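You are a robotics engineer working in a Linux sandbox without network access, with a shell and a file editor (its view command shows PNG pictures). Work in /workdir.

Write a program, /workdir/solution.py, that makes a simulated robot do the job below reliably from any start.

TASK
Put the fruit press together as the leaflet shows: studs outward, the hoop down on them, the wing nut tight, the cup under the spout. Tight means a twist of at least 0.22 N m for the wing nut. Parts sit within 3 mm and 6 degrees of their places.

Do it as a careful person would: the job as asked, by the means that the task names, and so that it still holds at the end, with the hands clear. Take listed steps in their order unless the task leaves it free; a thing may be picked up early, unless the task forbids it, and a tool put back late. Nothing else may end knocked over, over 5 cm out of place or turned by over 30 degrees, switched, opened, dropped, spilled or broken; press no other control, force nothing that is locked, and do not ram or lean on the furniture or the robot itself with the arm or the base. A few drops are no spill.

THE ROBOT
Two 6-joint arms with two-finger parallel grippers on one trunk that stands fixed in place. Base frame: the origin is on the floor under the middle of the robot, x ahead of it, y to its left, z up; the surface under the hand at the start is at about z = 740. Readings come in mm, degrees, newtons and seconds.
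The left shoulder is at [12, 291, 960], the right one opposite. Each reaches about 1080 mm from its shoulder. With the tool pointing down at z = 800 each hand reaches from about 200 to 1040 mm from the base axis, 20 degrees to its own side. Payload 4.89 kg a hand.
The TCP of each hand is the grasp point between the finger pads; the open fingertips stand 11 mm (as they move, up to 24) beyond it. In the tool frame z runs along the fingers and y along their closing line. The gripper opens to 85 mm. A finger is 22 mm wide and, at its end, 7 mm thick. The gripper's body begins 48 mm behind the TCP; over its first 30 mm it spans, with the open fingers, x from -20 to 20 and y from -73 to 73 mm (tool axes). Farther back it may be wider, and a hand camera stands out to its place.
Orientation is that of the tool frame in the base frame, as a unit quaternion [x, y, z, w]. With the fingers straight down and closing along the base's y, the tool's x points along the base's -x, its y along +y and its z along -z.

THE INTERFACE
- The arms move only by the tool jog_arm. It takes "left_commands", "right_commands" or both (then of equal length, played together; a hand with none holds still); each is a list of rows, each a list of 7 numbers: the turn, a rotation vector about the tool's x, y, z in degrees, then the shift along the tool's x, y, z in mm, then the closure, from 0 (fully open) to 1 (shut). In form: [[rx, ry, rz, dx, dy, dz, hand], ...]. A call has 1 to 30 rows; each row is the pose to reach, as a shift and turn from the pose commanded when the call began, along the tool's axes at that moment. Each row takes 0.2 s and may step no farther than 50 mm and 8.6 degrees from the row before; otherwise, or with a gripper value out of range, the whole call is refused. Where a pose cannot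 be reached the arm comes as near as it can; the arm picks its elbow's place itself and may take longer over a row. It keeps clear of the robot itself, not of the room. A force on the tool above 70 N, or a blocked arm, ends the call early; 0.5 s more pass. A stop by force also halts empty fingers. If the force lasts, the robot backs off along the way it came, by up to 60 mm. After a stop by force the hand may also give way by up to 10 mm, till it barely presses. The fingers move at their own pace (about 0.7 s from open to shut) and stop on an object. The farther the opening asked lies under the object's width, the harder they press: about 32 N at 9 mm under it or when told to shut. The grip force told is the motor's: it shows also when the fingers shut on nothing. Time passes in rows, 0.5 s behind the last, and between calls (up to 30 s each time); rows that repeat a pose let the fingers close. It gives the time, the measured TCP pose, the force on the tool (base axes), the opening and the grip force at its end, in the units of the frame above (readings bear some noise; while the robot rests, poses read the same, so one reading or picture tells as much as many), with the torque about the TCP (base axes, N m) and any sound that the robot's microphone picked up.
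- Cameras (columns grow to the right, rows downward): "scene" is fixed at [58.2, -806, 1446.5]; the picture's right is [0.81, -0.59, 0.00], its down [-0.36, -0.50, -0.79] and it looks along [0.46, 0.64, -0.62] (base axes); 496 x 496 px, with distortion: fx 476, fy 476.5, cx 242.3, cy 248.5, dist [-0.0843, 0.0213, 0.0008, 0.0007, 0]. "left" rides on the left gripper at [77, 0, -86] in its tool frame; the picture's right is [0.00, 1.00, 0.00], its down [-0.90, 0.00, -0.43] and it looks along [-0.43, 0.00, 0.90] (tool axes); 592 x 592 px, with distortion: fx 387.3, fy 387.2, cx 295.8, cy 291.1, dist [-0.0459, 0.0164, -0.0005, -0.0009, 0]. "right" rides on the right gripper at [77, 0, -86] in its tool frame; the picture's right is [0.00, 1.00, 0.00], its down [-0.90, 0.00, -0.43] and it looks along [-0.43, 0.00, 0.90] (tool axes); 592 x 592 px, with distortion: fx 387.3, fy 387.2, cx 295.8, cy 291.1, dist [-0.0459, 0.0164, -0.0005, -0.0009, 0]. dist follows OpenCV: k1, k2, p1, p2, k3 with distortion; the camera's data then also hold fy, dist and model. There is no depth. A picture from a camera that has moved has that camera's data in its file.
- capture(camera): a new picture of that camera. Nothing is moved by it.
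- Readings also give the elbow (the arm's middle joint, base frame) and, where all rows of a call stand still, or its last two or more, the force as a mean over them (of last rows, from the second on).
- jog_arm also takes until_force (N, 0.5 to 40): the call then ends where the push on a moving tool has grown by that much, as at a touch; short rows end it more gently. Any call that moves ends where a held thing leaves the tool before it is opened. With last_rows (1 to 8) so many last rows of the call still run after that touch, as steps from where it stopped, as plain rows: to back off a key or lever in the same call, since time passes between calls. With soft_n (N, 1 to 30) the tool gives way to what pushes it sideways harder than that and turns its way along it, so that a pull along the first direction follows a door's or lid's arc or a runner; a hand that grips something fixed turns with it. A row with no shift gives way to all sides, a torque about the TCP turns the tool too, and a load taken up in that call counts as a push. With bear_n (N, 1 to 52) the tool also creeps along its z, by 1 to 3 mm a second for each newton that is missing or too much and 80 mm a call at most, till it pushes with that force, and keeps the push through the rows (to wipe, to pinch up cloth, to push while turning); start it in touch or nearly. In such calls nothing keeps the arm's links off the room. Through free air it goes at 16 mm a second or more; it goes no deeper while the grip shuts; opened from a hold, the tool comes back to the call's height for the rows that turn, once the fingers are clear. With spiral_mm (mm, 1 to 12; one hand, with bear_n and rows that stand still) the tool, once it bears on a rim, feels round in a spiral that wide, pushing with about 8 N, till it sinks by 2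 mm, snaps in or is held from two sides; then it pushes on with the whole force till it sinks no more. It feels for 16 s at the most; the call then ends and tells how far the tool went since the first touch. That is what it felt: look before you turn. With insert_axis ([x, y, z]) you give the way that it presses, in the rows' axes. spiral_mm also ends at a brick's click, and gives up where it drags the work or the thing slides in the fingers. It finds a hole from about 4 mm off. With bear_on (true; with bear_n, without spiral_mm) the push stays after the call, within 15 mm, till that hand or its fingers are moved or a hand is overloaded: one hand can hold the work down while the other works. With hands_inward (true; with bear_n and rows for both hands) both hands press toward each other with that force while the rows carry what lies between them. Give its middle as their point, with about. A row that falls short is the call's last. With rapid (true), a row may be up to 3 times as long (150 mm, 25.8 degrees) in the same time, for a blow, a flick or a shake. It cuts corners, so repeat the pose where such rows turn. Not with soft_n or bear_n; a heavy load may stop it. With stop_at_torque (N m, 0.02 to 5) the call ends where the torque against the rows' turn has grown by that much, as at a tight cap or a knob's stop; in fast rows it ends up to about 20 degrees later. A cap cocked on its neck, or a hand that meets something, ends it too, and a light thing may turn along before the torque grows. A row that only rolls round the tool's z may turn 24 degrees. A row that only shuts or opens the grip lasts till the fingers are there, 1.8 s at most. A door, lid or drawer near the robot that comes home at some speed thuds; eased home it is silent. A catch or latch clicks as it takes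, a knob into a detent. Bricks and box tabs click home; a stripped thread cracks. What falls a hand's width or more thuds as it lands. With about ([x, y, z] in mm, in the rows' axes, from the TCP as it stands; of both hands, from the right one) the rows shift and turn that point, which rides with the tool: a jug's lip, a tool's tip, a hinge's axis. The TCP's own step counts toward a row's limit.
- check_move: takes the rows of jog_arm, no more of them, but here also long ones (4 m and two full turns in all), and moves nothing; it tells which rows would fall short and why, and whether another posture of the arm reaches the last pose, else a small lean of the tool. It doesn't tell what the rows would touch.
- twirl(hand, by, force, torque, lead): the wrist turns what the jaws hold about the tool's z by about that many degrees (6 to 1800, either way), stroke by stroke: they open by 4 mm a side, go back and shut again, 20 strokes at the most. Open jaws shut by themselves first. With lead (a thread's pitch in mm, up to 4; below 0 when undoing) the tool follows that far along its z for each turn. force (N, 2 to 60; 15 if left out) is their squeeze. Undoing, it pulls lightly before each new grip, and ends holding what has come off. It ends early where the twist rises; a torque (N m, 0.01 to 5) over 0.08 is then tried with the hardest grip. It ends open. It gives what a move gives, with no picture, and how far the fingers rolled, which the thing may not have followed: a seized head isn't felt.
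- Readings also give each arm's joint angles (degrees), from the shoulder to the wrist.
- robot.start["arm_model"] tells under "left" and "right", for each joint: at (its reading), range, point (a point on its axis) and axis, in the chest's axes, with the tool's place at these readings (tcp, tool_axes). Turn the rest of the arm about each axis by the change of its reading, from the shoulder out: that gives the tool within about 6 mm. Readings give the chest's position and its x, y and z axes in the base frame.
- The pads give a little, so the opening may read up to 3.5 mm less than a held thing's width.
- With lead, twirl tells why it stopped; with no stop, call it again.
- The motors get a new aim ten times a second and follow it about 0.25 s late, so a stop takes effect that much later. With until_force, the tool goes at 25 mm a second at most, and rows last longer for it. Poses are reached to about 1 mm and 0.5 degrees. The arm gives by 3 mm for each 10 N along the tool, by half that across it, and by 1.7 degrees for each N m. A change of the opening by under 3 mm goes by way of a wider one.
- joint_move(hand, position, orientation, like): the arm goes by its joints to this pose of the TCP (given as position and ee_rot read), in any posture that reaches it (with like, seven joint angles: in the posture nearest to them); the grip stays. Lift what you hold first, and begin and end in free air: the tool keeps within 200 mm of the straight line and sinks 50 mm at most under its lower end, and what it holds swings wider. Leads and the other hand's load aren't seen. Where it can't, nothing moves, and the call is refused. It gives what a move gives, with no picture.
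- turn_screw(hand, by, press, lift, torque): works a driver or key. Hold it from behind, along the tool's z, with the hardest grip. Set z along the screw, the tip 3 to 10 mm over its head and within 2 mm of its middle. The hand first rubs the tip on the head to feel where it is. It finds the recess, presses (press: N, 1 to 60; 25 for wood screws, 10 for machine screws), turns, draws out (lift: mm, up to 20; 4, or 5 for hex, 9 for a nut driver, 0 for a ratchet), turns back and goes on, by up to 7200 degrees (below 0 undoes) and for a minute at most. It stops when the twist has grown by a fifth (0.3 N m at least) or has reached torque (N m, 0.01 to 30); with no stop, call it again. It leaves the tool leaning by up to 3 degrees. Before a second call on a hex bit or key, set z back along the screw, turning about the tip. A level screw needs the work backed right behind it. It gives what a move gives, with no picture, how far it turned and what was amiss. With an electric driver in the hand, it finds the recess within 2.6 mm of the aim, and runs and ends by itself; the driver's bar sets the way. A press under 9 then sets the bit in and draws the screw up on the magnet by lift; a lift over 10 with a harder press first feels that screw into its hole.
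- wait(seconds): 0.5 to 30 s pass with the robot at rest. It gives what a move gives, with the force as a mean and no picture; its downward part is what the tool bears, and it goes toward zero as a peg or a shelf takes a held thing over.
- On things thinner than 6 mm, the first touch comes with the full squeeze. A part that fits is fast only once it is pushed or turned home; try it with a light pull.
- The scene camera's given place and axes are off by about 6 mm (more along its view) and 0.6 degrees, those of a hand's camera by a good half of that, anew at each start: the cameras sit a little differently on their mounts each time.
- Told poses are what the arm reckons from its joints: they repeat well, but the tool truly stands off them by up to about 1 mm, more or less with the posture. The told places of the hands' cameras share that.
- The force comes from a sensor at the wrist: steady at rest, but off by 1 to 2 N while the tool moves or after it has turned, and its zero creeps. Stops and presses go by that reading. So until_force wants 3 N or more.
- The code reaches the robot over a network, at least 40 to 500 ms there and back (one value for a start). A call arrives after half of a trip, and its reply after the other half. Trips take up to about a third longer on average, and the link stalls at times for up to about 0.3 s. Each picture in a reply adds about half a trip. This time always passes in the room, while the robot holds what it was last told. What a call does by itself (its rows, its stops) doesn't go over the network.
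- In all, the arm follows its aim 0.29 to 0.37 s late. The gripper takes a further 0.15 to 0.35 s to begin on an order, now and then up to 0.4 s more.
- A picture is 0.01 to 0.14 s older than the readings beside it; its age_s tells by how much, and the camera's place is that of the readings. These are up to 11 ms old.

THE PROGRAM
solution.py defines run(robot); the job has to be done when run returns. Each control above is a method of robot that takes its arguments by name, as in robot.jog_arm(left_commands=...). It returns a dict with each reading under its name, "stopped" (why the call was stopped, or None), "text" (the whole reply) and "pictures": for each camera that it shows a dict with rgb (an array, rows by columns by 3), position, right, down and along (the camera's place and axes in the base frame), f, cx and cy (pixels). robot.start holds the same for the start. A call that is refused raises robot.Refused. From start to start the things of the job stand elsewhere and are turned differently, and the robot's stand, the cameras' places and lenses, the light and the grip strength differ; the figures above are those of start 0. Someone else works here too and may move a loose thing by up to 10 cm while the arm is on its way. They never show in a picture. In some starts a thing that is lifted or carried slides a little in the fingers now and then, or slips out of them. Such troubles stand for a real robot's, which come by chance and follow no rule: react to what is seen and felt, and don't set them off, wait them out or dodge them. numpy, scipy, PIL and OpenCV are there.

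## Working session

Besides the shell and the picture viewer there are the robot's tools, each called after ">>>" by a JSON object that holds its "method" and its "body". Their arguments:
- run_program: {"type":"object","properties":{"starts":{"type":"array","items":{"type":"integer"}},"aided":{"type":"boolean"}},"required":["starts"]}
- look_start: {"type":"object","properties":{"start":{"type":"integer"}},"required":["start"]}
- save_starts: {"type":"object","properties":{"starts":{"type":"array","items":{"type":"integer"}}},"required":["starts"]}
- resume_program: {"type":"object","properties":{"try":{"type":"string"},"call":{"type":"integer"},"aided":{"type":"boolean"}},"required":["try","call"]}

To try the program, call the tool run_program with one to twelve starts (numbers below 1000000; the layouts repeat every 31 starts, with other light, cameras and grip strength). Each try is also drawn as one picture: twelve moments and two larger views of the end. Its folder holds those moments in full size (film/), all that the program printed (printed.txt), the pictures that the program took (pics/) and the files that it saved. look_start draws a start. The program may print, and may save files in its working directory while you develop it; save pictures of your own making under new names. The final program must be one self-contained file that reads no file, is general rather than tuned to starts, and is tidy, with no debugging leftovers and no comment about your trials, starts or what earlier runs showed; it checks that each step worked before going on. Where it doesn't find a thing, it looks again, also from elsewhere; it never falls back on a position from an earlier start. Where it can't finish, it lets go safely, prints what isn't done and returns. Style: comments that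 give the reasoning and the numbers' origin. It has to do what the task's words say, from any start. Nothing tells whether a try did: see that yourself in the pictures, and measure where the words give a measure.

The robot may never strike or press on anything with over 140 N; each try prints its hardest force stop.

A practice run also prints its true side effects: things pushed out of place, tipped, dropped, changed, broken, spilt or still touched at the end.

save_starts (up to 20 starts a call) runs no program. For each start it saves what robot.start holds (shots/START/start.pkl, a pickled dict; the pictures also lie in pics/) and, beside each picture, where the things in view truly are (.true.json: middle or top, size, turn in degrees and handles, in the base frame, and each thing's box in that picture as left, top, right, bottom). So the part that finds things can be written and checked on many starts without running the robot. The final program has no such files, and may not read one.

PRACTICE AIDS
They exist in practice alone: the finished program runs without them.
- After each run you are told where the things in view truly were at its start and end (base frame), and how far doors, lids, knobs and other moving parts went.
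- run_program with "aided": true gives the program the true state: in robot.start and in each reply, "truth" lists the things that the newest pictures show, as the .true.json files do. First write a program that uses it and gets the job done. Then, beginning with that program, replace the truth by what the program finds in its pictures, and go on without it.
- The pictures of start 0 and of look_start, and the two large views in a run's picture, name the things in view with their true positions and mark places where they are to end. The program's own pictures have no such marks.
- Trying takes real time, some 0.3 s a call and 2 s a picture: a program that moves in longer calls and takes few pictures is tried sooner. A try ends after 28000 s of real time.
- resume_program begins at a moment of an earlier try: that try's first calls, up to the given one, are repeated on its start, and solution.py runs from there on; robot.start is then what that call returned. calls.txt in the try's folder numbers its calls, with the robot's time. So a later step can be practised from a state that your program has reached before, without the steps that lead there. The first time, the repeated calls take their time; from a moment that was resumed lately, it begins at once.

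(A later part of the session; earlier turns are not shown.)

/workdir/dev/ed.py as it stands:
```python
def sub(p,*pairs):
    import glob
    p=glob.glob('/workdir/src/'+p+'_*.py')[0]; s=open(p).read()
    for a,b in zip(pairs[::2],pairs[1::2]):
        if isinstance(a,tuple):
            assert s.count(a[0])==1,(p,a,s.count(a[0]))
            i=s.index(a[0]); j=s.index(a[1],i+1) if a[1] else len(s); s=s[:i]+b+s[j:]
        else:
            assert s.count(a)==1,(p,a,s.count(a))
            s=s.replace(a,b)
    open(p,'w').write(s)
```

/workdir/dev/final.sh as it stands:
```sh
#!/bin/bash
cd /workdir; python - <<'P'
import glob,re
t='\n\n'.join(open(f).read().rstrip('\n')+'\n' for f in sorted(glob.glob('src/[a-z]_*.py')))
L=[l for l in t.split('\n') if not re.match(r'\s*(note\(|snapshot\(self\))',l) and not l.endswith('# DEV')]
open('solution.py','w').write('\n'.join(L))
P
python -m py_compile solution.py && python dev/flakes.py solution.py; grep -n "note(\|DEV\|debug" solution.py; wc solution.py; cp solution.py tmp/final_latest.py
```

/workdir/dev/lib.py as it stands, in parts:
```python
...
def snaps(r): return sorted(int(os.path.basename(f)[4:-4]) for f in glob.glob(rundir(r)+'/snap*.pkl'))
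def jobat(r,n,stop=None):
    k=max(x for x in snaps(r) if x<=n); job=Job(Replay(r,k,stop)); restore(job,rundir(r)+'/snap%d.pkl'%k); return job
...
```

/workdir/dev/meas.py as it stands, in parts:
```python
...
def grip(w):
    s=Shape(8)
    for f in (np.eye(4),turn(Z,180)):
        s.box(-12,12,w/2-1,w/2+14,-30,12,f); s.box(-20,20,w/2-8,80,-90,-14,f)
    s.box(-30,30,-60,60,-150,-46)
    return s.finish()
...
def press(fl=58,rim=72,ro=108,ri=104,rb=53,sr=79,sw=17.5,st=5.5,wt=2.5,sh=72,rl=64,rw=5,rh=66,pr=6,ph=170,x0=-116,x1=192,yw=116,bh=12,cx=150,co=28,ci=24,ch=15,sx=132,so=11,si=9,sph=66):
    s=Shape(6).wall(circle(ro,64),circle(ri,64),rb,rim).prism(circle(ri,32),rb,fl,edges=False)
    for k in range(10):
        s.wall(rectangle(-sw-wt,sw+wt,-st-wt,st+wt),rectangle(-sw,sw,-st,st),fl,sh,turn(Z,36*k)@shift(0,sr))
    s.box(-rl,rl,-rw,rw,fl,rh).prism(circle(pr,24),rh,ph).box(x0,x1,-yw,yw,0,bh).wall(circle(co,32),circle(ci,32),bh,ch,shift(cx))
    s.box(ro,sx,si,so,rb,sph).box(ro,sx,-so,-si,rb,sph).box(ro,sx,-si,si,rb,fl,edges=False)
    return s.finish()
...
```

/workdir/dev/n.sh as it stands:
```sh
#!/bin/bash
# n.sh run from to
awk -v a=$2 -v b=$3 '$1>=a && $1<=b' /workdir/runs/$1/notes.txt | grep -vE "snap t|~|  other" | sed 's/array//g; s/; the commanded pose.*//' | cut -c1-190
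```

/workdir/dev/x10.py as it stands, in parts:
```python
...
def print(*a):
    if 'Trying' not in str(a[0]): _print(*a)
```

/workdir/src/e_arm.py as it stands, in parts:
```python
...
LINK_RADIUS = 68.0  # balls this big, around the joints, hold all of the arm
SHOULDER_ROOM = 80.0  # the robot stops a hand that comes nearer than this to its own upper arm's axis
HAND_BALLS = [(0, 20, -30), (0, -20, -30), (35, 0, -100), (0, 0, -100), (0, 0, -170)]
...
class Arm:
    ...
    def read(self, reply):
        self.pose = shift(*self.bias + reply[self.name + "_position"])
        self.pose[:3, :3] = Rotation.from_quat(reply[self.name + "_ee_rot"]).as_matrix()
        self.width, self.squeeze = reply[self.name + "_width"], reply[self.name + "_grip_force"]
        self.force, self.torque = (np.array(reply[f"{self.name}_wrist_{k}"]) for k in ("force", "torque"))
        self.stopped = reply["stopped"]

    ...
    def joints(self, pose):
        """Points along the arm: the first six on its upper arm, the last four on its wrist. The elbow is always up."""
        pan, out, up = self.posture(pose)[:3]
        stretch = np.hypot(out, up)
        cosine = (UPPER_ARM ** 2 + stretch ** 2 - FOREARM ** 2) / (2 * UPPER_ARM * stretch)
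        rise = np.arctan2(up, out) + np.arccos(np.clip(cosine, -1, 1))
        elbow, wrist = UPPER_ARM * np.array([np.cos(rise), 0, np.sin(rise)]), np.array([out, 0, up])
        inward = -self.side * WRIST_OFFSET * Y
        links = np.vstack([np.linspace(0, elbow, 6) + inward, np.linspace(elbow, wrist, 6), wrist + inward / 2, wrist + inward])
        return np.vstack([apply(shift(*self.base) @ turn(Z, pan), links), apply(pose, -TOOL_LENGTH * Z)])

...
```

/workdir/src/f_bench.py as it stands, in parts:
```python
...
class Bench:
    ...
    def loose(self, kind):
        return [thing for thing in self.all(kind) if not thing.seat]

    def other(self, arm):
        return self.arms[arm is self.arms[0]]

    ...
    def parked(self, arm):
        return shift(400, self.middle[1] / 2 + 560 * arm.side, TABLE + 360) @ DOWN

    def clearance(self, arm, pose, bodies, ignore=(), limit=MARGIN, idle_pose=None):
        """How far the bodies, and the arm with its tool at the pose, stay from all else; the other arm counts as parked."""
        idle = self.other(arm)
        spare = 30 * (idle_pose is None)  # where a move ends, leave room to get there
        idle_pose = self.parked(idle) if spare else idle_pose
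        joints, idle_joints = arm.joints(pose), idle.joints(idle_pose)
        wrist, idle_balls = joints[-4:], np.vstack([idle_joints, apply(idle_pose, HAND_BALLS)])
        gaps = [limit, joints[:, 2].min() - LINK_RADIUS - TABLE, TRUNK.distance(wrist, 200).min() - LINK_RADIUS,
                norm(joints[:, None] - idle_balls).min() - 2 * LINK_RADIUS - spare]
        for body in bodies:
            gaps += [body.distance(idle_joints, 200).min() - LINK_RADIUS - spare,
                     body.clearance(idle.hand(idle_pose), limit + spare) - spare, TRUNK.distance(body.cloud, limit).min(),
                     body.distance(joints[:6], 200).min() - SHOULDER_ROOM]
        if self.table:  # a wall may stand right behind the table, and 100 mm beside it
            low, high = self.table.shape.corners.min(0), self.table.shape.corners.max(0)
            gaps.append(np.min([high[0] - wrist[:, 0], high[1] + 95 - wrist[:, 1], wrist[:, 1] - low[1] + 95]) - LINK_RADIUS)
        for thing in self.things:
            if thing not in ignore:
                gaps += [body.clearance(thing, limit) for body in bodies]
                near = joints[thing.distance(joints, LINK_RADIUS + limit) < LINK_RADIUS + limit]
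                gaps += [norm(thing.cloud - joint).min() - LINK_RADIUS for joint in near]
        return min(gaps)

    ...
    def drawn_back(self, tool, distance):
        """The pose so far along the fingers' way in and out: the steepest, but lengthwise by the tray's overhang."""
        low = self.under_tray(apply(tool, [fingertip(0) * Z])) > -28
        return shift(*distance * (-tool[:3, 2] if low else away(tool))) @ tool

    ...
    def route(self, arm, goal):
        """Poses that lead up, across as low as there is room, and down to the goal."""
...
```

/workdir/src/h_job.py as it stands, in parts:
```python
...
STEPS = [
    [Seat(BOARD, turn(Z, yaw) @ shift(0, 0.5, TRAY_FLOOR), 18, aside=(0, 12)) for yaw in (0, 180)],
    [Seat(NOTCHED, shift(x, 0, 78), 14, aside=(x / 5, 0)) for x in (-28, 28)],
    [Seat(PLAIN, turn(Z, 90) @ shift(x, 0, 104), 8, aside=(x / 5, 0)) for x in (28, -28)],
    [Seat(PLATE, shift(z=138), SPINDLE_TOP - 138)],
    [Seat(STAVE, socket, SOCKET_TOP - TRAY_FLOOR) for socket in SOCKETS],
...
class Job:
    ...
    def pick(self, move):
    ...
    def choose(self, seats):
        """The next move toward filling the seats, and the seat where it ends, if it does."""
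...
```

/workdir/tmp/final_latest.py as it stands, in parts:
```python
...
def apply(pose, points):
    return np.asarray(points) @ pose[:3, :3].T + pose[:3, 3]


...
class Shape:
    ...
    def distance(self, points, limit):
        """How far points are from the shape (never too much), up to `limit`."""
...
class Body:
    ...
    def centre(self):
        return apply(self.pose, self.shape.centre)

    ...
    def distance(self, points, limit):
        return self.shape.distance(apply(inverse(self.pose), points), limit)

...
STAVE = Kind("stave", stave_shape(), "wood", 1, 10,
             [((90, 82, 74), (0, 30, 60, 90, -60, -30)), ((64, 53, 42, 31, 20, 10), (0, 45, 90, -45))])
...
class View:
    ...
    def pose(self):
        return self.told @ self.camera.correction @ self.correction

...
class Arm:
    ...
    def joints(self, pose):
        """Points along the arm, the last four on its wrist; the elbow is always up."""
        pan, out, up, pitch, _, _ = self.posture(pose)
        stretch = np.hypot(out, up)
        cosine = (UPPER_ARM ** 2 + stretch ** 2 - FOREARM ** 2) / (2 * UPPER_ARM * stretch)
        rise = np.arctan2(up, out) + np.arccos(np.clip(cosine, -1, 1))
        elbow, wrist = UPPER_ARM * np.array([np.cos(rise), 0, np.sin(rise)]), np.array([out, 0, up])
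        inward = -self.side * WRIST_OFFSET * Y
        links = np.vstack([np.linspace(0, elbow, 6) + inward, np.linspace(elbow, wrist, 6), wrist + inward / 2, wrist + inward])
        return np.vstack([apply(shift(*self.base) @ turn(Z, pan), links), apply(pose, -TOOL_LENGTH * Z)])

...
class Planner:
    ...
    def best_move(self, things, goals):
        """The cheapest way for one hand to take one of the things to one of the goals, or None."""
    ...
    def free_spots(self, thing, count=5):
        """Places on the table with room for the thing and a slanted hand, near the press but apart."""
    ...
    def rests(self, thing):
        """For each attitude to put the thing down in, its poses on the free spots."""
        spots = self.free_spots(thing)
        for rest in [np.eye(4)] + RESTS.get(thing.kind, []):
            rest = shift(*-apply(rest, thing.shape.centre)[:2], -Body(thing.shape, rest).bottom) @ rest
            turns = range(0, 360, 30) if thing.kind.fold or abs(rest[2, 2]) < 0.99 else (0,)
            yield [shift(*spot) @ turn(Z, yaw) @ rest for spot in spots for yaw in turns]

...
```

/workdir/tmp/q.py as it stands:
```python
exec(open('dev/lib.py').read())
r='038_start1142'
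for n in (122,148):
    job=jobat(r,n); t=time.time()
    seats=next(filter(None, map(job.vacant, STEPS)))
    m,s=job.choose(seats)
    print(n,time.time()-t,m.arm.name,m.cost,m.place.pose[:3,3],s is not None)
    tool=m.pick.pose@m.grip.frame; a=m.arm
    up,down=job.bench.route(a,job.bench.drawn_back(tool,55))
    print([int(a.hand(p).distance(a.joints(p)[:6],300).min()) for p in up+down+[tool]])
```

```bash
cd /workdir && dev/n.sh 038_start1100 560 900 | cut -c1-240 | head -40; cat runs/038_start1100/printed.txt | tail -3
```

```text
560   width 31.90 31.40
561   aside [540.5 54.7 740] [0 0 1]
563 DROP stave 13 41 [508.4 -140.5 96.6]
563 TROUBLE drop stave
569 gather [('stave', ([858., 489., 748.]), ([-0. , -1. ,  0.1]), 0.9)] missing []
586 pick right stave 31.40 tilt 24 [-0.6 0.1] 0.74 3.92
590   width 31.90 31.40
591   aside [713.9 -323 740] [0 0 1]
595   load [-1.1 0.4 0.2 -0.1 0.4 0] 0.87 0.87 
603 pick right stave 9.80 tilt 0 [1.2 0] 0.78 6.12
607   width 10.00 9.80
612   press [0.6 -0.4 -0.4 0 0 0.1] 0.71
612   load [-0.1 0.5 0.1 0 0.2 0] 0.85 0.85 
615   peck 0.00 0.00 [0.3 -0.2 -0.1] True
619   press [0.1 0 0.1 0 0 0] 0.68
619   sits [-0.6 0 0.1 0 0.3 0.7] 0.76 3.64
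626 studied [858.7 489 747.6] [0 -9.9 1] 0.88 0.74
Not done: stave, hoop, wing nut, cup
```

```bash
cd /workdir && tail -5 runs/038_start1100/notes.txt | cut -c1-200; tail -3 runs/038_start1100/calls.txt; cat runs/038_start1100/printed.txt | tail -12; cat > tmp/e.py <<'E'
exec(open('dev/ed.py').read())
sub('f','''                     body.distance(joints[:6], 200).min() - SHOULDER_ROOM]
''','''                     body.distance(shoulder, 200).min() - SHOULDER_ROOM]
''','''        gaps = [limit, joints''','''        shoulder = np.linspace(joints[0], joints[0] - 160 * Z, 5)  # and below it, since the hand comes from above
        gaps = [limit, joints''')
sub('e','''a hand that comes nearer than this to its own upper arm's axis''','''a hand that comes nearer than this to its own shoulder''','''Points along the arm: the first six on its upper arm, the last four on its wrist. The elbow is always up.''','''Points along the arm, the last four on its wrist; the elbow is always up.''')
E
python tmp/e.py; python tmp/q.py
```

```text
924 snap t=2142
938 snap t=2168
952 snap t=2193
966 snap t=2218
983 END real 2852 cpu 373 clock 2255
981 2250.6 s jog_arm
982 2250.7 s capture
983 2255.4 s jog_arm
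Not done: stave, hoop, wing nut, cup
122 1.9094483852386475 right 40.0098213074017 [ 333.37 -435.28  794.  ] False
[300, 300, 300, 300, 300, 300, 300, 300, 300, 300, 300, 300, 300, 300, 300, 300, 300, 300, 300, 300, 300, 300, 300, 300, 300, 300, 300, 300, 300, 300, 300, 300, 300]
148 1.4468131065368652 right 51.381109990950925 [ 499.87 -375.    740.  ] False
[151, 155, 155, 155, 155, 155, 155, 155, 155, 155, 152, 160, 169, 176, 184, 178, 164, 145, 144, 145, 129, 124, 126, 126, 126, 126, 124, 122, 119, 115, 115, 106, 106, 106, 106, 103, 89, 86, 86, 85]
```

```bash
cd /workdir && awk '$1>=620' runs/038_start1100/notes.txt | cut -c1-160 | head -50; cat > tmp/q.py <<'E'
exec(open('dev/lib.py').read())
r='038_start1100'
for n in [x for x in snaps(r) if x>=626][:8]+snaps(r)[-2:]:
    job=jobat(r,n); t=time.time()
    seats=next(filter(None, map(job.vacant, STEPS)))
    m,s=job.choose(seats)
    print(n,round(time.time()-t),m.arm.name,round(m.cost),m.grip.width,m.pick.thing.centre,m.pick.thing.studied,apply(m.place.pose,STAVE.shape.centre),s is not None)
E
python tmp/q.py
```

```text
626 studied [858.7 489 747.6] [0 -9.9 1] 0.88 0.74
626 snap t=1563
640 snap t=1590
654 snap t=1618
668 snap t=1647
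682 snap t=1675
697 snap t=1706
712 snap t=1735
727 snap t=1765
742 snap t=1797
756 snap t=1825
770 snap t=1853
784 snap t=1880
798 snap t=1907
812 snap t=1934
826 snap t=1960
840 snap t=1986
854 snap t=2013
868 snap t=2039
882 snap t=2066
896 snap t=2091
910 snap t=2117
924 snap t=2142
938 snap t=2168
952 snap t=2193
966 snap t=2218
983 END real 2852 cpu 373 clock 2255
626 1 left 1 0 [858.68 488.98 747.64] False [878.68 488.98 747.64] False
640 1 left 1 0 [875.81 489.07 748.05] False [895.81 489.07 748.05] False
654 0 left 2 0 [893.99 488.82 748.12] False [913.99 488.82 748.12] False
668 0 left 2 0 [912.4  488.82 747.96] False [932.4  488.82 747.96] False
682 0 left 3 0 [930.66 488.94 747.95] False [950.66 488.94 747.95] False
697 0 left 3 0 [949.72 489.34 747.89] False [969.72 489.34 747.89] False
712 0 left 3 0 [968.74 489.16 747.99] False [988.74 489.16 747.99] False
727 0 left 4 0 [988.46 489.35 748.06] False [1008.46  489.35  748.06] False
952 1 left 15 0 [1082.6   677.84  747.48] False [1082.6   697.84  747.48] False
966 1 left 14 0 [1081.26  697.92  747.29] False [1067.12  712.06  747.29] False
```

```bash
cd /workdir && cat > tmp/q.py <<'E'
exec(open('dev/lib.py').read())
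r='038_start1100'
job=jobat(r,640); b=job.bench; P=job.planner
print([(t.kind.name,t.centre.round(),t.stands) for t in b.things if not t.seat])
t=b.loose(STAVE)[0]
print(t.pose, t.bottom)
m=P.best_move([t],[t.pose]); print(m)
print(P.free_spots(t))
for places in P.rests(t):
    m=P.best_move([t],places); print(len(places), m and m.cost)
print(len(P.failures))
E
python tmp/q.py
```

```text
[('press', array([744., -43., 824.]), np.True_), ('leaflet', array([1033.,   -3.,  873.]), np.True_), ('hoop', array([853., 340., 748.]), np.True_), ('cup', array([ 602., -488.,  757.]), np.True_), ('rack', array([562., 316., 753.]), np.True_), ('wing nut', array([554., -33., 755.]), np.True_), ('stave', array([876., 489., 748.]), np.False_)]
[[  0.09   0.11   0.99 826.94]
 [ -1.     0.01   0.09 484.84]
 [ -0.    -0.99   0.11 746.01]
 [  0.     0.     0.     1.  ]] 741.1329621736312
Move(cost=np.float64(26.230757670523886), arm=<__main__.Arm object at 0x7f819e3802f0>, grip=Grip(frame=array([[  0.  ,  -1.  ,  -0.  ,   0.  ],
       [ -0.26,  -0.  ,   0.97, -17.92],
       [ -0.97,  -0.  ,  -0.26,  24.03],
       [  0.  ,   0.  ,   0.  ,   1.  ]]), width=31.4, cost=np.float64(14.26428798619892)), pick=End(cost=np.float64(5.983234842162483), thing=<__main__.Thing object at 0x7f819fad2c10>, pose=array([[  0.09,   0.11,   0.99, 826.94],
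       [ -1.  ,   0.01,   0.09, 484.84],
       [ -0.  ,  -0.99,   0.11, 746.01],
       [  0.  ,   0.  ,   0.  ,   1.  ]]), opening=51), place=End(cost=np.float64(5.983234842162483), thing=<__main__.Thing object at 0x7f819fad2c10>, pose=array([[  0.09,   0.11,   0.99, 826.94],
       [ -1.  ,   0.01,   0.09, 484.84],
       [ -0.  ,  -0.99,   0.11, 746.01],
       [  0.  ,   0.  ,   0.  ,   1.  ]]), opening=39))
[array([ 542.08, -273.  ,  740.  ]), array([ 717.08, -323.  ,  740.  ]), array([ 867.08, -323.  ,  740.  ]), array([ 542.08, -123.  ,  740.  ]), array([542.08,  52.  , 740.  ])]
60 None
60 None
60 None
0
```

```bash
cd /workdir && cat > tmp/e.py <<'E'
exec(open('dev/ed.py').read())
sub('g','''        """For each attitude to put the thing down in, its poses on the free spots."""''','''        """For each attitude to put the thing down in, and last for the one it has, its poses on the free spots."""''',
'''RESTS.get(thing.kind, []):''','''RESTS.get(thing.kind, []) + [thing.pose]:''')
E
python tmp/e.py; cat tmp/flip.py | head -40; cat > tmp/q.py <<'E'
exec(open('dev/lib.py').read())
for r,n in (('038_start1100',640),('038_start1100',966),('038_start1142',122)):
  job=jobat(r,n)
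  for k in range(5):
    t=time.time()
    seats=next(filter(None, map(job.vacant, STEPS)))
    m,s=job.choose(seats)
    print(n,round(time.time()-t),m.arm.name,round(m.cost),m.grip.width,m.pick.thing.centre,m.place.pose[:3,3],m.place.pose[2,:3],s is not None)
    if s: break
    m.pick.thing.pose=m.place.pose
E
python tmp/q.py
```

```text
exec(open('/workdir/dev/lib.py').read())
note=lambda *a:None
def chain(job,thing,seats):
    out=[]
    for k in range(5):
        t=time.time(); move,seat=job.choose(seats)
        if not move: out.append('NONE %.0fs'%(time.time()-t)); break
        th=move.pick.thing
        out.append('%s%s w%g %.0f/%.0f -> %s c%.0f %.0fs'%('' if th is thing else th.kind.name+' ',move.arm.name[0],move.grip.width,angle((move.pick.pose@move.grip.frame)[:3,2],-Z),angle((move.place.pose@move.grip.frame)[:3,2],-Z),'SEAT' if seat else '%.0f'%angle(move.place.pose[:3,2],Z),move.cost,time.time()-t))
        if seat and th is thing: break
        th.seat=seat
        th.pose=upright(move.place.pose) if 10<angle(move.place.pose[:3,2],Z)<75 else move.place.pose
    return ' | '.join(out)
if __name__=='__main__':
  print({k.name:len(grips(k)) for k in PINCHES})
  for r,n,kind,rests in (('031_start1100',111,BOARD,[None,turn(X,180),turn(X,204),turn(X,90)]),
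      ('031_start1121',702,NUT,[turn(X,180),turn(X,139),turn(X,90),turn(X,90)@turn(Z,20)]),('031_start1121',882,CUP,[turn(X,180),turn(X,83)])):
    for rest in rests:
        job=jobat(r,n); thing=job.bench.loose(kind)[0]
        if rest is not None:
            rest=turn(Z,40)@rest; thing.pose=shift(*(thing.centre-apply(rest,thing.shape.centre))[:2],TABLE-Body(thing.shape,rest).bottom)@rest
        print(r[-4:],kind.name,'%.0f'%angle(thing.pose[:3,2],Z),chain(job,thing,next(filter(None,map(job.vacant,STEPS[-1:] if kind is CUP else STEPS)))),flush=True)
640 2 left 28 31.4 [875.81 489.07 748.05] [493.2   47.77 744.87] [-0.   -0.99  0.11] False
640 1 right 50 31.4 [542.08  52.   746.91] [ 863.93 -323.    740.  ] [0. 0. 1.] False
640 0 right 19 9.8 [ 867.08 -323.    789.  ] [667.81 -86.02 804.31] [-0.  0.  1.] True
966 1 left 48 31.4 [1081.26  697.92  747.29] [536.97 100.8  745.13] [-0.01 -0.99  0.1 ] False
966 0 right 49 31.4 [542.08  52.   746.89] [ 718.65 -325.73  740.  ] [0. 0. 1.] False
966 0 right 19 9.8 [ 717.08 -323.    789.  ] [667.81 -86.02 804.31] [-0.  0.  1.] True
122 2 right 40 24 [ 559.44 -135.88  766.12] [ 333.37 -435.28  794.  ] [ 0. -1.  0.] False
122 1 right 54 24 [ 324.87 -450.    794.  ] [ 474.87 -375.    740.  ] [0. 0. 1.] False
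122 1 right 26 24 [ 474.87 -375.    757.  ] [469.81 107.47 818.22] [-0. -0.  1.] True
```

```bash
cd /workdir && nproc && cat > tmp/reg.py <<'E'
exec(open('/workdir/dev/lib.py').read())
note=lambda *a:None
import multiprocessing as mp
def one(r):
    global SHOULDER_ROOM
    res=[]
    for room in (-100,80):
        SHOULDER_ROOM=room
        job=jobat(r,snaps(r)[0]); out=[]
        while (seats:=next(filter(None,map(job.vacant,STEPS)),None)) and len(out)<26:
            m,s=job.choose(seats)
            if not m: out.append('NONE '+seats[0].kind.name); break
            th=m.pick.thing; tool=m.pick.pose@m.grip.frame
            try:
                m.arm.pose=job.bench.parked(m.arm); job.bench.other(m.arm).pose=job.bench.parked(job.bench.other(m.arm))
                if room>0: job.bench.route(m.arm,job.bench.drawn_back(tool,55))
                ok=''
            except Trouble: ok=' NOWAY'
            out.append('%s %s%.0f%s%s'%(th.kind.name[:5],m.arm.name[0],m.cost,'' if s else ' ASIDE',ok)); th.pose=m.place.pose; th.seat=s
            if s: th.pose=job.bench.press.pose@s.pose
            job.tight=True
        res.append(out)
    return r,len(res[0]),len(res[1]),[(a,b) for a,b in zip(*res) if a!=b or 'NO' in b]
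runs={}
for d in sorted(glob.glob('/workdir/runs/0[23]*_start*')):
    s=int(d.split('start')[1].split('_')[0]); r=os.path.basename(d)
    if s<1000 and snaps(d) and snaps(d)[0]<70 and os.path.exists(d+'/log.pkl') and glob.glob(d+'/pics/*'): runs[s%31]=r
print(len(runs))
with mp.Pool(4) as p:
    for x in p.imap_unordered(one,list(runs.values())): print(x,flush=True)
E
OMP_NUM_THREADS=1 timeout 570 python tmp/reg.py
```

```text
2
28
('037_start218', 20, 20, [])
('020_start111', 20, 20, [])
('030_start192', 21, 21, [])
('037_start241', 20, 20, [])
('037_start245', 22, 22, [])
('022_start153', 20, 20, [])
('028_start159', 20, 20, [])
('028_start160', 20, 20, [])
('037_start225', 23, 23, [])
('037_start236', 21, 21, [])
('028_start164', 20, 20, [])
('028_start166', 20, 20, [])
('029_start14', 20, 20, [])
('028_start170', 20, 20, [])
('037_start233', 22, 22, [])
('030_start203', 20, 20, [])
('030_start177', 20, 20, [])
('030_start175', 20, 20, [('stave l33', 'stave l39')])
('030_start176', 20, 20, [])
('030_start178', 20, 20, [])
('030_start180', 20, 20, [])
('030_start185', 20, 20, [])
('037_start224', 20, 20, [])
('037_start227', 20, 20, [])
('037_start230', 20, 20, [])
('037_start229', 20, 20, [])
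('037_start243', 21, 21, [])
('030_start182', 22, 22, [])
```

```bash
cd /workdir && dev/final.sh && cat src/a_geom.py src/b_parts.py
```

```text
longest line 147
  2219  14707 115664 solution.py
"""Put the fruit press together as its leaflet shows.

Every thing of the kit is known by its shape alone. The hands' cameras go over
the table, and the shapes are sought in their pictures and fitted to the edges
there; the same fits correct the cameras' mounts. Then the parts go in one by
one, in the leaflet's order: boards, notched blocks, plain blocks, pressure
plate, staves with their studs outward, hoop, wing nut and cup.

Each part is looked at before it is taken, again in the hand over its seat, and
once more after it is let go; it is lowered by touch, and the nut is tightened
by the measured torque. When any of these checks fails, the hands are emptied,
the place is looked at again, and the plan is made anew from what is seen.
"""

import collections
import functools
import itertools

import cv2
import numpy as np
from scipy.optimize import least_squares
from scipy.spatial.transform import Rotation

# Lengths are in mm, angles in degrees; a pose is a 4 x 4 matrix in the base frame.
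TABLE = 740.0  # height of the table, from the robot's description
X, Y, Z = np.eye(3)
HANDS = ("left", "right")


class Trouble(Exception):
    """A step did not work out; the caller looks again and retries."""


# --------------------------------------------------------------------------
# Poses
# --------------------------------------------------------------------------

def shift(x=0.0, y=0.0, z=0.0):
    pose = np.eye(4)
    pose[:3, 3] = x, y, z
    return pose


def turn(axis, degrees=1.0):
    """Rotation by the vector axis * degrees."""
    pose = np.eye(4)
    pose[:3, :3] = cv2.Rodrigues(np.radians(np.asarray(axis, float) * degrees))[0]
    return pose


def inverse(pose):
    out = np.eye(4)
    out[:3, :3] = pose[:3, :3].T
    out[:3, 3] = -pose[:3, :3].T @ pose[:3, 3]
    return out


def apply(pose, points):
    return np.asarray(points) @ pose[:3, :3].T + pose[:3, 3]


def unit(v):
    return v / np.maximum(np.linalg.norm(v, axis=-1, keepdims=True), 1e-9)


def norm(v):
    return np.linalg.norm(v, axis=-1)


def wrap(degrees, period=360.0):
    return (degrees + period / 2) % period - period / 2


def heading(v):
    return np.degrees(np.arctan2(v[1], v[0]))


def angle(a, b):
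    return np.degrees(np.arccos(np.clip(unit(a) @ unit(b), -1, 1)))


def rotvec(pose):
    return Rotation.from_matrix(pose[:3, :3]).as_rotvec(degrees=True)


def gap(a, b):
    """Distance and angle between two poses."""
    cosine = (np.trace(a[:3, :3].T @ b[:3, :3]) - 1) / 2
    return norm(a[:3, 3] - b[:3, 3]), np.degrees(np.arccos(np.clip(cosine, -1, 1)))


def swing(a, b):
    """The shortest rotation that takes direction a to direction b."""
    return turn(unit(np.cross(a, b)), angle(a, b))


def twist(step):
    """Small motion from six numbers: shift, then rotation vector."""
    return shift(*step[:3]) @ turn(step[3:])


def untwist(pose):
    return np.r_[pose[:3, 3], rotvec(pose)]


def upright(pose, height=TABLE):
    return shift(*pose[:2, 3], height) @ turn(Z, heading(pose[:, 0]))


def about(point, rotation):
    return shift(*point) @ rotation @ shift(*-np.asarray(point))


# --------------------------------------------------------------------------
# Shapes
# --------------------------------------------------------------------------

def circle(radius, sides=32, start=0.0, end=360.0):
    whole = end - start == 360.0
    a = np.radians(np.linspace(start, end, sides + (not whole), endpoint=not whole))
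    return radius * np.c_[np.cos(a), np.sin(a)]


def rectangle(x0, x1, y0, y1):
    return np.array([[x0, y0], [x1, y0], [x1, y1], [x0, y1]], float)


def spread(length, spacing):
    """Evenly spread fractions of a length, about `spacing` apart."""
    n = max(1, int(length / spacing + 0.77))
    return (np.arange(n)[:, None] + 0.5) / n


def scattered(points, count):
    """Indices of `count` points that lie far from each other."""
    chosen, distance = [0], norm(points - points[0])
    while len(chosen) < min(count, len(points)):
        chosen.append(distance.argmax())
        distance = np.minimum(distance, norm(points - points[chosen[-1]]))
    return np.array(chosen)


class Shape:
    """A rigid thing built of prisms, in three forms.

    Edge samples are matched to pictures, skin samples give its colour and
    its clearance from other things, and convex solids tell what it hides
    and what would run into it.
    """

    def __init__(self, spacing=4.0):
        self.spacing = spacing
        self._edges, self._skin, self._solids = [], [], []

    def _edge(self, a, b, side_a, side_b, smooth=False):
        """Sample the edge between two faces; seen from outside, side_a is on its left."""
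        for t in spread(norm(b - a), self.spacing):
            self._edges.append(np.r_[a + t * (b - a), unit(b - a), side_a, side_b, smooth])

    def prism(self, outline, z0, z1, frame=np.eye(4), top=None, edges=True, solid=True):
        """Extrude an anticlockwise outline; a clockwise one draws a hole."""
        top = outline if top is None else top
        low = apply(frame, np.c_[outline, np.full(len(outline), z0)])
        high = apply(frame, np.c_[top, np.full(len(top), z1)])
        low_next, high_next = np.roll(low, -1, 0), np.roll(high, -1, 0)
        up = frame[:3, 2]
        sides = unit(np.cross(low_next - low, high - low))
        for i, side in enumerate(sides):
            if edges:
                self._edge(high[i], high_next[i], up, side)
                self._edge(low[i], low_next[i], side, -up)
                # The facets of a round wall show an edge only at its outline.
                self._edge(low[i], high[i], sides[i - 1], side, sides[i - 1] @ side > 0.85)
            if solid:
                for t in spread(norm(low_next[i] - low[i]), 2 * self.spacing):
                    a, b = low[i] + t * (low_next[i] - low[i]), high[i] + t * (high_next[i] - high[i])
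                    self._skin += [np.r_[p, side] for p in a + spread(z1 - z0, 2 * self.spacing) * (b - a)]
        if solid:
            normals = np.vstack([sides, up, -up])
            offsets = np.sum(normals * np.vstack([low, high[0], low[0]]), 1)
            corners = np.vstack([low, high])
            centre = (corners.min(0) + corners.max(0)) / 2
            self._solids.append((np.c_[normals, -offsets], np.r_[centre, norm(corners - centre).max()], corners))
            for face, z, normal in ((top, z1, up), (outline, z0, -up)):
                corner, size = np.min(face, 0), np.ptp(face, axis=0)
                xs, ys = (corner[k] + size[k] * spread(size[k], 2 * self.spacing)[:, 0] for k in (0, 1))
                grid = apply(frame, [(x, y, z) for x in xs for y in ys])
                inside = np.all(grid @ sides.T < offsets[:-2] - 0.5, 1)
                self._skin += [np.r_[p, normal] for p in grid[inside]]
        return self

    def box(self, x0, x1, y0, y1, z0, z1, frame=np.eye(4), **options):
        return self.prism(rectangle(x0, x1, y0, y1), z0, z1, frame, **options)

    def wall(self, outer, inner, z0, z1, frame=np.eye(4), flare=1.0):
        """A closed wall between two outlines with as many corners each."""
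        self.prism(outer, z0, z1, frame, outer * flare, solid=False)
        self.prism(inner[::-1], z0, z1, frame, inner[::-1] * flare, solid=False)
        for i in range(len(outer)):
            piece = np.array([outer[i - 1], outer[i], inner[i], inner[i - 1]])
            self.prism(piece, z0, z1, frame, piece * flare, edges=False)
        return self

    def finish(self):
        self.planes = [planes for planes, _, _ in self._solids]
        self.balls = np.array([ball for _, ball, _ in self._solids])
        self.hulls = [corners for _, _, corners in self._solids]
        self.corners = np.vstack(self.hulls)
        self.centre, self.size = (self.corners.min(0) + self.corners.max(0)) / 2, np.ptp(self.corners, axis=0)
        self.radius = norm(self.corners - self.centre).max()
        edges = np.array(self._edges).reshape(-1, 13)
        edges = edges[self.distance(edges[:, :3], 1.0) > -0.3]
        self.points, self.tangents = edges[:, 0:3], edges[:, 3:6]
        self.side_a, self.side_b, self.smooth = edges[:, 6:9], edges[:, 9:12], edges[:, 12] > 0
        self.ridge = np.zeros(len(edges), bool)  # edges whose top face is the brighter side
        skin = np.array(self._skin)
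        skin = skin[self.distance(skin[:, :3] + 0.5 * skin[:, 3:], 1.0) > 0]
        self.skin, self.skin_normals = skin[:, :3], skin[:, 3:]
        cloud = np.vstack([self.corners, self.points[~self.smooth], self.skin])
        cloud = cloud[np.unique(np.round(cloud / self.spacing), axis=0, return_index=True)[1]]
        self.cloud = np.vstack([cloud, [hull.mean(0) for hull in self.hulls]])
        return self

    def distance(self, points, limit):
        """How far points are from the shape (never too much), up to `limit`."""
        if len(points) > 20000:  # in portions, to spare memory
            return np.concatenate([self.distance(portion, limit) for portion in np.array_split(points, len(points) // 10000)])
        out = np.full(len(points), float(limit))
        close = np.flatnonzero(np.all(abs(points - self.centre) < self.size / 2 + limit, 1))
        if len(close):
            points = points[close]
            near = norm(points[:, None] - self.balls[:, :3]) < self.balls[:, 3] + limit
            for k in np.flatnonzero(near.any(0)):
                planes, which = self.planes[k], close[near[:, k]]
                outside = (points[near[:, k]] @ planes[:, :3].T + planes[:, 3]).max(1)
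                out[which] = np.minimum(out[which], outside)
        return out

    def hides(self, eye, points, grow):
        """Which points the shape, grown by `grow`, hides from the eye."""
        hidden = np.zeros(len(points), bool)
        rays = points - eye
        to_balls = self.balls[:, :3] - eye
        miss = norm(to_balls) ** 2 - (unit(rays) @ to_balls.T) ** 2
        near = miss < (self.balls[:, 3] + 2 * abs(grow)) ** 2
        for k in np.flatnonzero(near.any(0)):
            which = np.flatnonzero(near[:, k] & ~hidden)
            planes = self.planes[k]
            rate = rays[which] @ planes[:, :3].T + 1e-9
            cross = -(planes[:, :3] @ eye + planes[:, 3] - grow) / rate
            enter = np.where(rate < 0, cross, 0).max(1)
            leave = np.where(rate > 0, cross, 1).min(1)
            hidden[which] = (enter > 0) & (enter < leave)
        return hidden

    def facing(self, eye):
        """Edge samples that face the eye, and the side (+1 left, -1 right, 0 both) the shape is on."""
        look = unit(eye - self.points)
        a, b = np.sum(look * self.side_a, 1), np.sum(look * self.side_b, 1)
        outline = (a > 0) != (b > 0)
        # A crease beside a face seen edge-on merges with the outline next to it.
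        crease = (np.minimum(a, b) > 0.12) & ~self.smooth
        return outline | crease, outline * np.sign(a)


class Body:
    """A shape at a pose."""

    def __init__(self, shape, pose, colour=None):
        self.shape, self.pose, self.colour = shape, pose, colour

    @property
    def centre(self):
        return apply(self.pose, self.shape.centre)

    @property
    def cloud(self):
        return apply(self.pose, self.shape.cloud)

    @property
    def bottom(self):
        return apply(self.pose, self.shape.corners)[:, 2].min()

    def distance(self, points, limit):
        return self.shape.distance(apply(inverse(self.pose), points), limit)

    def clearance(self, other, limit):
        """The gap between two bodies, up to `limit`; below zero, how deep they run into each other."""
        if norm(self.centre - other.centre) > self.shape.radius + other.shape.radius + limit:
            return limit
        between = inverse(self.pose) @ other.pose
        return min(self.shape.distance(apply(between, other.shape.cloud), limit).min(),
                   other.shape.distance(apply(inverse(between), self.shape.cloud), limit).min())
# --------------------------------------------------------------------------
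# The kit. Sizes were measured in close-up pictures. The press's frame has its
# origin on the table under the spindle and its x toward the spout; a part's
# frame has its origin under it and its z up as the part sits in the press.
# --------------------------------------------------------------------------

BASE_TOP, TRAY_FLOOR, SOCKET_TOP, SPINDLE_TOP, TRAY_RADIUS = 16.0, 64.0, 82.0, 170.0, 109.7
SOCKETS = [turn(Z, 36 * k) @ shift(0, 80, TRAY_FLOOR) for k in range(10)]
CUP_SEAT = shift(152.5, 0, BASE_TOP)
STUD = np.array([0, 8.0, 63.2])
SIDEWAYS = turn(Z, 90) @ turn(X, 90)  # extrudes a y-z profile along x


def press_shape():
    shape = Shape(5).box(-117.5, 189.5, -115.5, 115.5, 0, BASE_TOP - 0.7)
    shape.wall(circle(TRAY_RADIUS, 48), circle(105.6, 48), 61, 76.2)
    shape.prism(circle(106, 24), 60, TRAY_FLOOR, edges=False)
    for socket in SOCKETS:
        shape.wall(rectangle(-19.5, 19.5, -8.5, 8.5), rectangle(-16.4, 16.4, -5.4, 5.4),
                   0, SOCKET_TOP - TRAY_FLOOR, socket)
    shape.box(-65.4, 65.4, -6, 6, TRAY_FLOOR, 72).prism(circle(6, 16), 72, SPINDLE_TOP - 2.5)
    shape.wall(circle(30, 24), circle(26, 24), -0.3, 3.4, CUP_SEAT)
    shape.box(109, 135, 10, 13, 61, 73.6).box(109, 135, -13, -10, 61, 73.6)
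    shape.box(109, 135, -10, 10, 60, TRAY_FLOOR, edges=False).finish()
    # The two edges of a thin wall are told apart by its lit top.
    height, radius = shape.points[:, 2], norm(shape.points[:, :2])
    shape.ridge = (shape.side_a[:, 2] > 0.9) & (height > 17) & (height < 100) & (abs(radius - TRAY_RADIUS) > 1)
    return shape


def rack_shape():
    shape = Shape(6).box(-124.5, 124.5, -45.5, 45.5, 0, 9.6)
    for y in (-35.3, -16, 16, 35.3):
        shape.box(-124.5, 124.5, y - 2.4, y + 2.4, 9.6, 25.6)
    return shape.finish()


def leaflet_shape():
    shape = Shape(10).box(0, 304, -212, 212, -3, 0, shift(z=2) @ turn(Y, -60))
    # Its stand counts as solid, or a printed part may pass for a real one that pokes through the sheet.
    return shape.prism(np.array([(4, 0), (188, 0), (154, 260)]), -211, 211, turn(X, 90), edges=False).finish()


def board_shape():
    shape = Shape(3).prism(circle(68.8, 24, 5.8, 174.2), 0, 13.8)
    for x0, x1 in ((-51.8, -41.2), (-14.7, 14.7), (41.2, 51.8)):
        shape.box(x0, x1, 22.3, 37.4, 13.8, 27.7)
    return shape.finish()


def notched_shape():
    half = [(54, 0), (54, 34), (41.2, 34), (41.2, 26), (14.8, 26), (14.8, 34)]
    profile = np.array(half + [(-y, z) for y, z in reversed(half)])
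    shape = Shape(3).prism(profile, -12, 12, SIDEWAYS, solid=False)
    for y0, y1, top in ((-54, 54, 26), (-54, -41.2, 34), (-14.8, 14.8, 34), (41.2, 54, 34)):
        shape.box(-12, 12, y0, y1, 0, top, edges=False)
    return shape.finish()


def plain_shape():
    return Shape(3).box(-12, 12, -54, 54, 0, 34).finish()


def plate_shape():
    return Shape(3).wall(circle(40), circle(6.7), 0, 6).wall(circle(16, 24), circle(6.7, 24), 6, 18).finish()


def stave_shape():
    profile = np.array([(-4.9, 0), (4.9, 0), (4.9, 90), (0.9, 98), (-4.9, 98)])
    shape = Shape(2.5).prism(profile, -15.7, 15.7, SIDEWAYS)
    return shape.prism(circle(3, 12), -3.1, 3.2, shift(*STUD) @ turn(X, -90)).finish()


def hoop_shape():
    return Shape(5).wall(circle(90.6, 48), circle(87.6, 48), 0, 16.2).finish()


def nut_shape():
    shape = Shape(2).wall(circle(12.3, 24), circle(6.4, 24), 0, 20.6)
    wing = np.array([(11, 5.4), (28.7, 13), (28.7, 26), (26.5, 29), (21, 29), (11, 20.6)])
    for side in (0, 180):
        shape.prism(wing, -2.8, 2.8, turn(Z, side) @ turn(X, 90))
    return shape.finish()


def cup_shape():
    shape = Shape(3).wall(circle(24.2), circle(23.1), 0.5, 34.7, flare=1.17).prism(circle(22.9), 0, 2.6)
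    return shape.prism(circle(28.5), 32.8, 34.5, solid=False).finish()


def fingertip(width):
    """How far the tips stand beyond the TCP; the fingers swing out as they close."""
    return np.interp(width, (0, 21, 42, 59, 85), (24, 24.3, 22.3, 19.3, 11))


@functools.lru_cache(None)
def hand_shape(width, inner=None):
    """The hand in its tool frame; with `inner`, all it sweeps while closing to that width."""
    half, tip = width / 2, fingertip(width)
    near, far = (half, tip) if inner is None else (inner / 2, max(tip, fingertip(inner)))
    knuckle = np.array([(-6, -95), (76, -95), (max(66, half + 33), -35), (half + 31, tip - 44),
                        (half + 12, tip - 37), (half - 1, tip - 37)])
    shape = Shape(20)
    for side in (np.eye(4), turn(Z, 180)):
        shape.box(-11, 11, near, half + 7.5, tip - 38, far, side)
        shape.box(-11, 11, half, half + 12.5, tip - 38, tip - 6, side)
        shape.prism(knuckle, -19.5, 19.5, side @ SIDEWAYS)
    shape.box(-22, 22, -38, 38, -80, -48).prism(circle(39, 12), -100, -75).prism(circle(42, 12), -290, -100)
    return shape.box(36, 98, -18, 18, -130, -80).box(-60, -36, -25, 25, -124, -81).finish()


class Kind:
    """What all things of one sort share.

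    `fold` is their symmetry about z (0: round). `tumbles` are the attitudes of
    a fallen one, as sets of tilts of its z and spins about it, the likelier first.
    """

    def __init__(self, name, shape, colour, fold, count=1, tumbles=()):
        self.name, self.shape, self.colour, self.fold, self.count = name, shape, colour, fold, count
        self.tumbles = tumbles
        # A few samples are enough for searching.
        sharp = np.flatnonzero(~shape.smooth)
        self.edges = sharp[scattered(np.c_[shape.points / np.ptp(shape.points, axis=0) ** 0.7, abs(shape.tangents)][sharp], 60)]
        self.skin = (shape.skin - 2.5 * shape.skin_normals)[scattered(shape.skin, 24)]


PLANK = Shape(20).box(-15.7, 15.7, -4.9, 4.9, 0, 94).finish()  # a stave without its stud
STAVE_FLIPS = [np.eye(4)] + [about(49 * Z, turn(axis, 180)) for axis in (X, Y, Z)]
PRESS = Kind("press", press_shape(), None, 1)
RACK = Kind("rack", rack_shape(), "wood", 2)
LEAFLET = Kind("leaflet", leaflet_shape(), None, 1)
AROUND = range(0, 360, 45)
BOARD = Kind("half-round board", board_shape(), "wood", 1, 2,
             [((0, 90, 137, 180, 204), (0,)), ((12, 25, 40, 60, 120, 140, 155, 168), AROUND)])
NOTCHED = Kind("notched block", notched_shape(), "wood", 2, 2,
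               [((0, 90, 180), (0, 90)), ((12, 25, 40, 60, 120, 140, 155, 168), (0, 90)), ((90,), (30, 50, 65, 78, 102, 115, 130, 150))])
PLAIN = Kind("plain block", plain_shape(), "wood", 2, 2,
             [((0, 90), (0, 90)), ((12, 25, 40, 60), (0, 90)), ((90,), (30, 50, 65, 78))])
PLATE = Kind("pressure plate", plate_shape(), None, 0, 1, [((0, 180), (0,)), ((15, 30, 50, 70, 110, 130, 153), (0,))])
STAVE = Kind("stave", stave_shape(), "wood", 1, 10,
             [((90, 82, 74), (0, 30, 60, 90, -60, -30)), ((64, 53, 42, 31, 20, 10), (0, 45, 90, -45))])
HOOP = Kind("hoop", hoop_shape(), None, 0, 1, [((0, 6, 12), (0,)), ((20, 28, 36, 45, 55, 65), (0,))])
NUT = Kind("wing nut", nut_shape(), "wood", 2, 1, [((0, 90, 139, 180), (0, 20, -20)), ((20, 40, 65, 115, 148, 165), AROUND[:4])])
CUP = Kind("cup", cup_shape(), None, 0, 1, [((0, 84, 180), (0,)), ((20, 40, 60, 110, 160), (0,))])


class Thing(Body):
    """One thing on the table."""

    def __init__(self, kind, pose):
        super().__init__(kind.shape, pose, kind.colour)
        self.kind = kind
        self.support = 0.0  # how well the pictures confirm the pose
        self.lead = 0.0  # and by how much better than its look-alikes
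        self.seat = None  # its place in the press, once it is there
        self.studied = False  # whether it has been looked at closely
        self.stuck = False  # whether it could not be got out of the rack

    @property
    def stands(self):
        """Whether it is upright on the table or in the rack."""
        return self.pose[2, 2] > 0.9995 and min(abs(self.pose[2, 3] - TABLE - level) for level in (0, 10)) < 1
```

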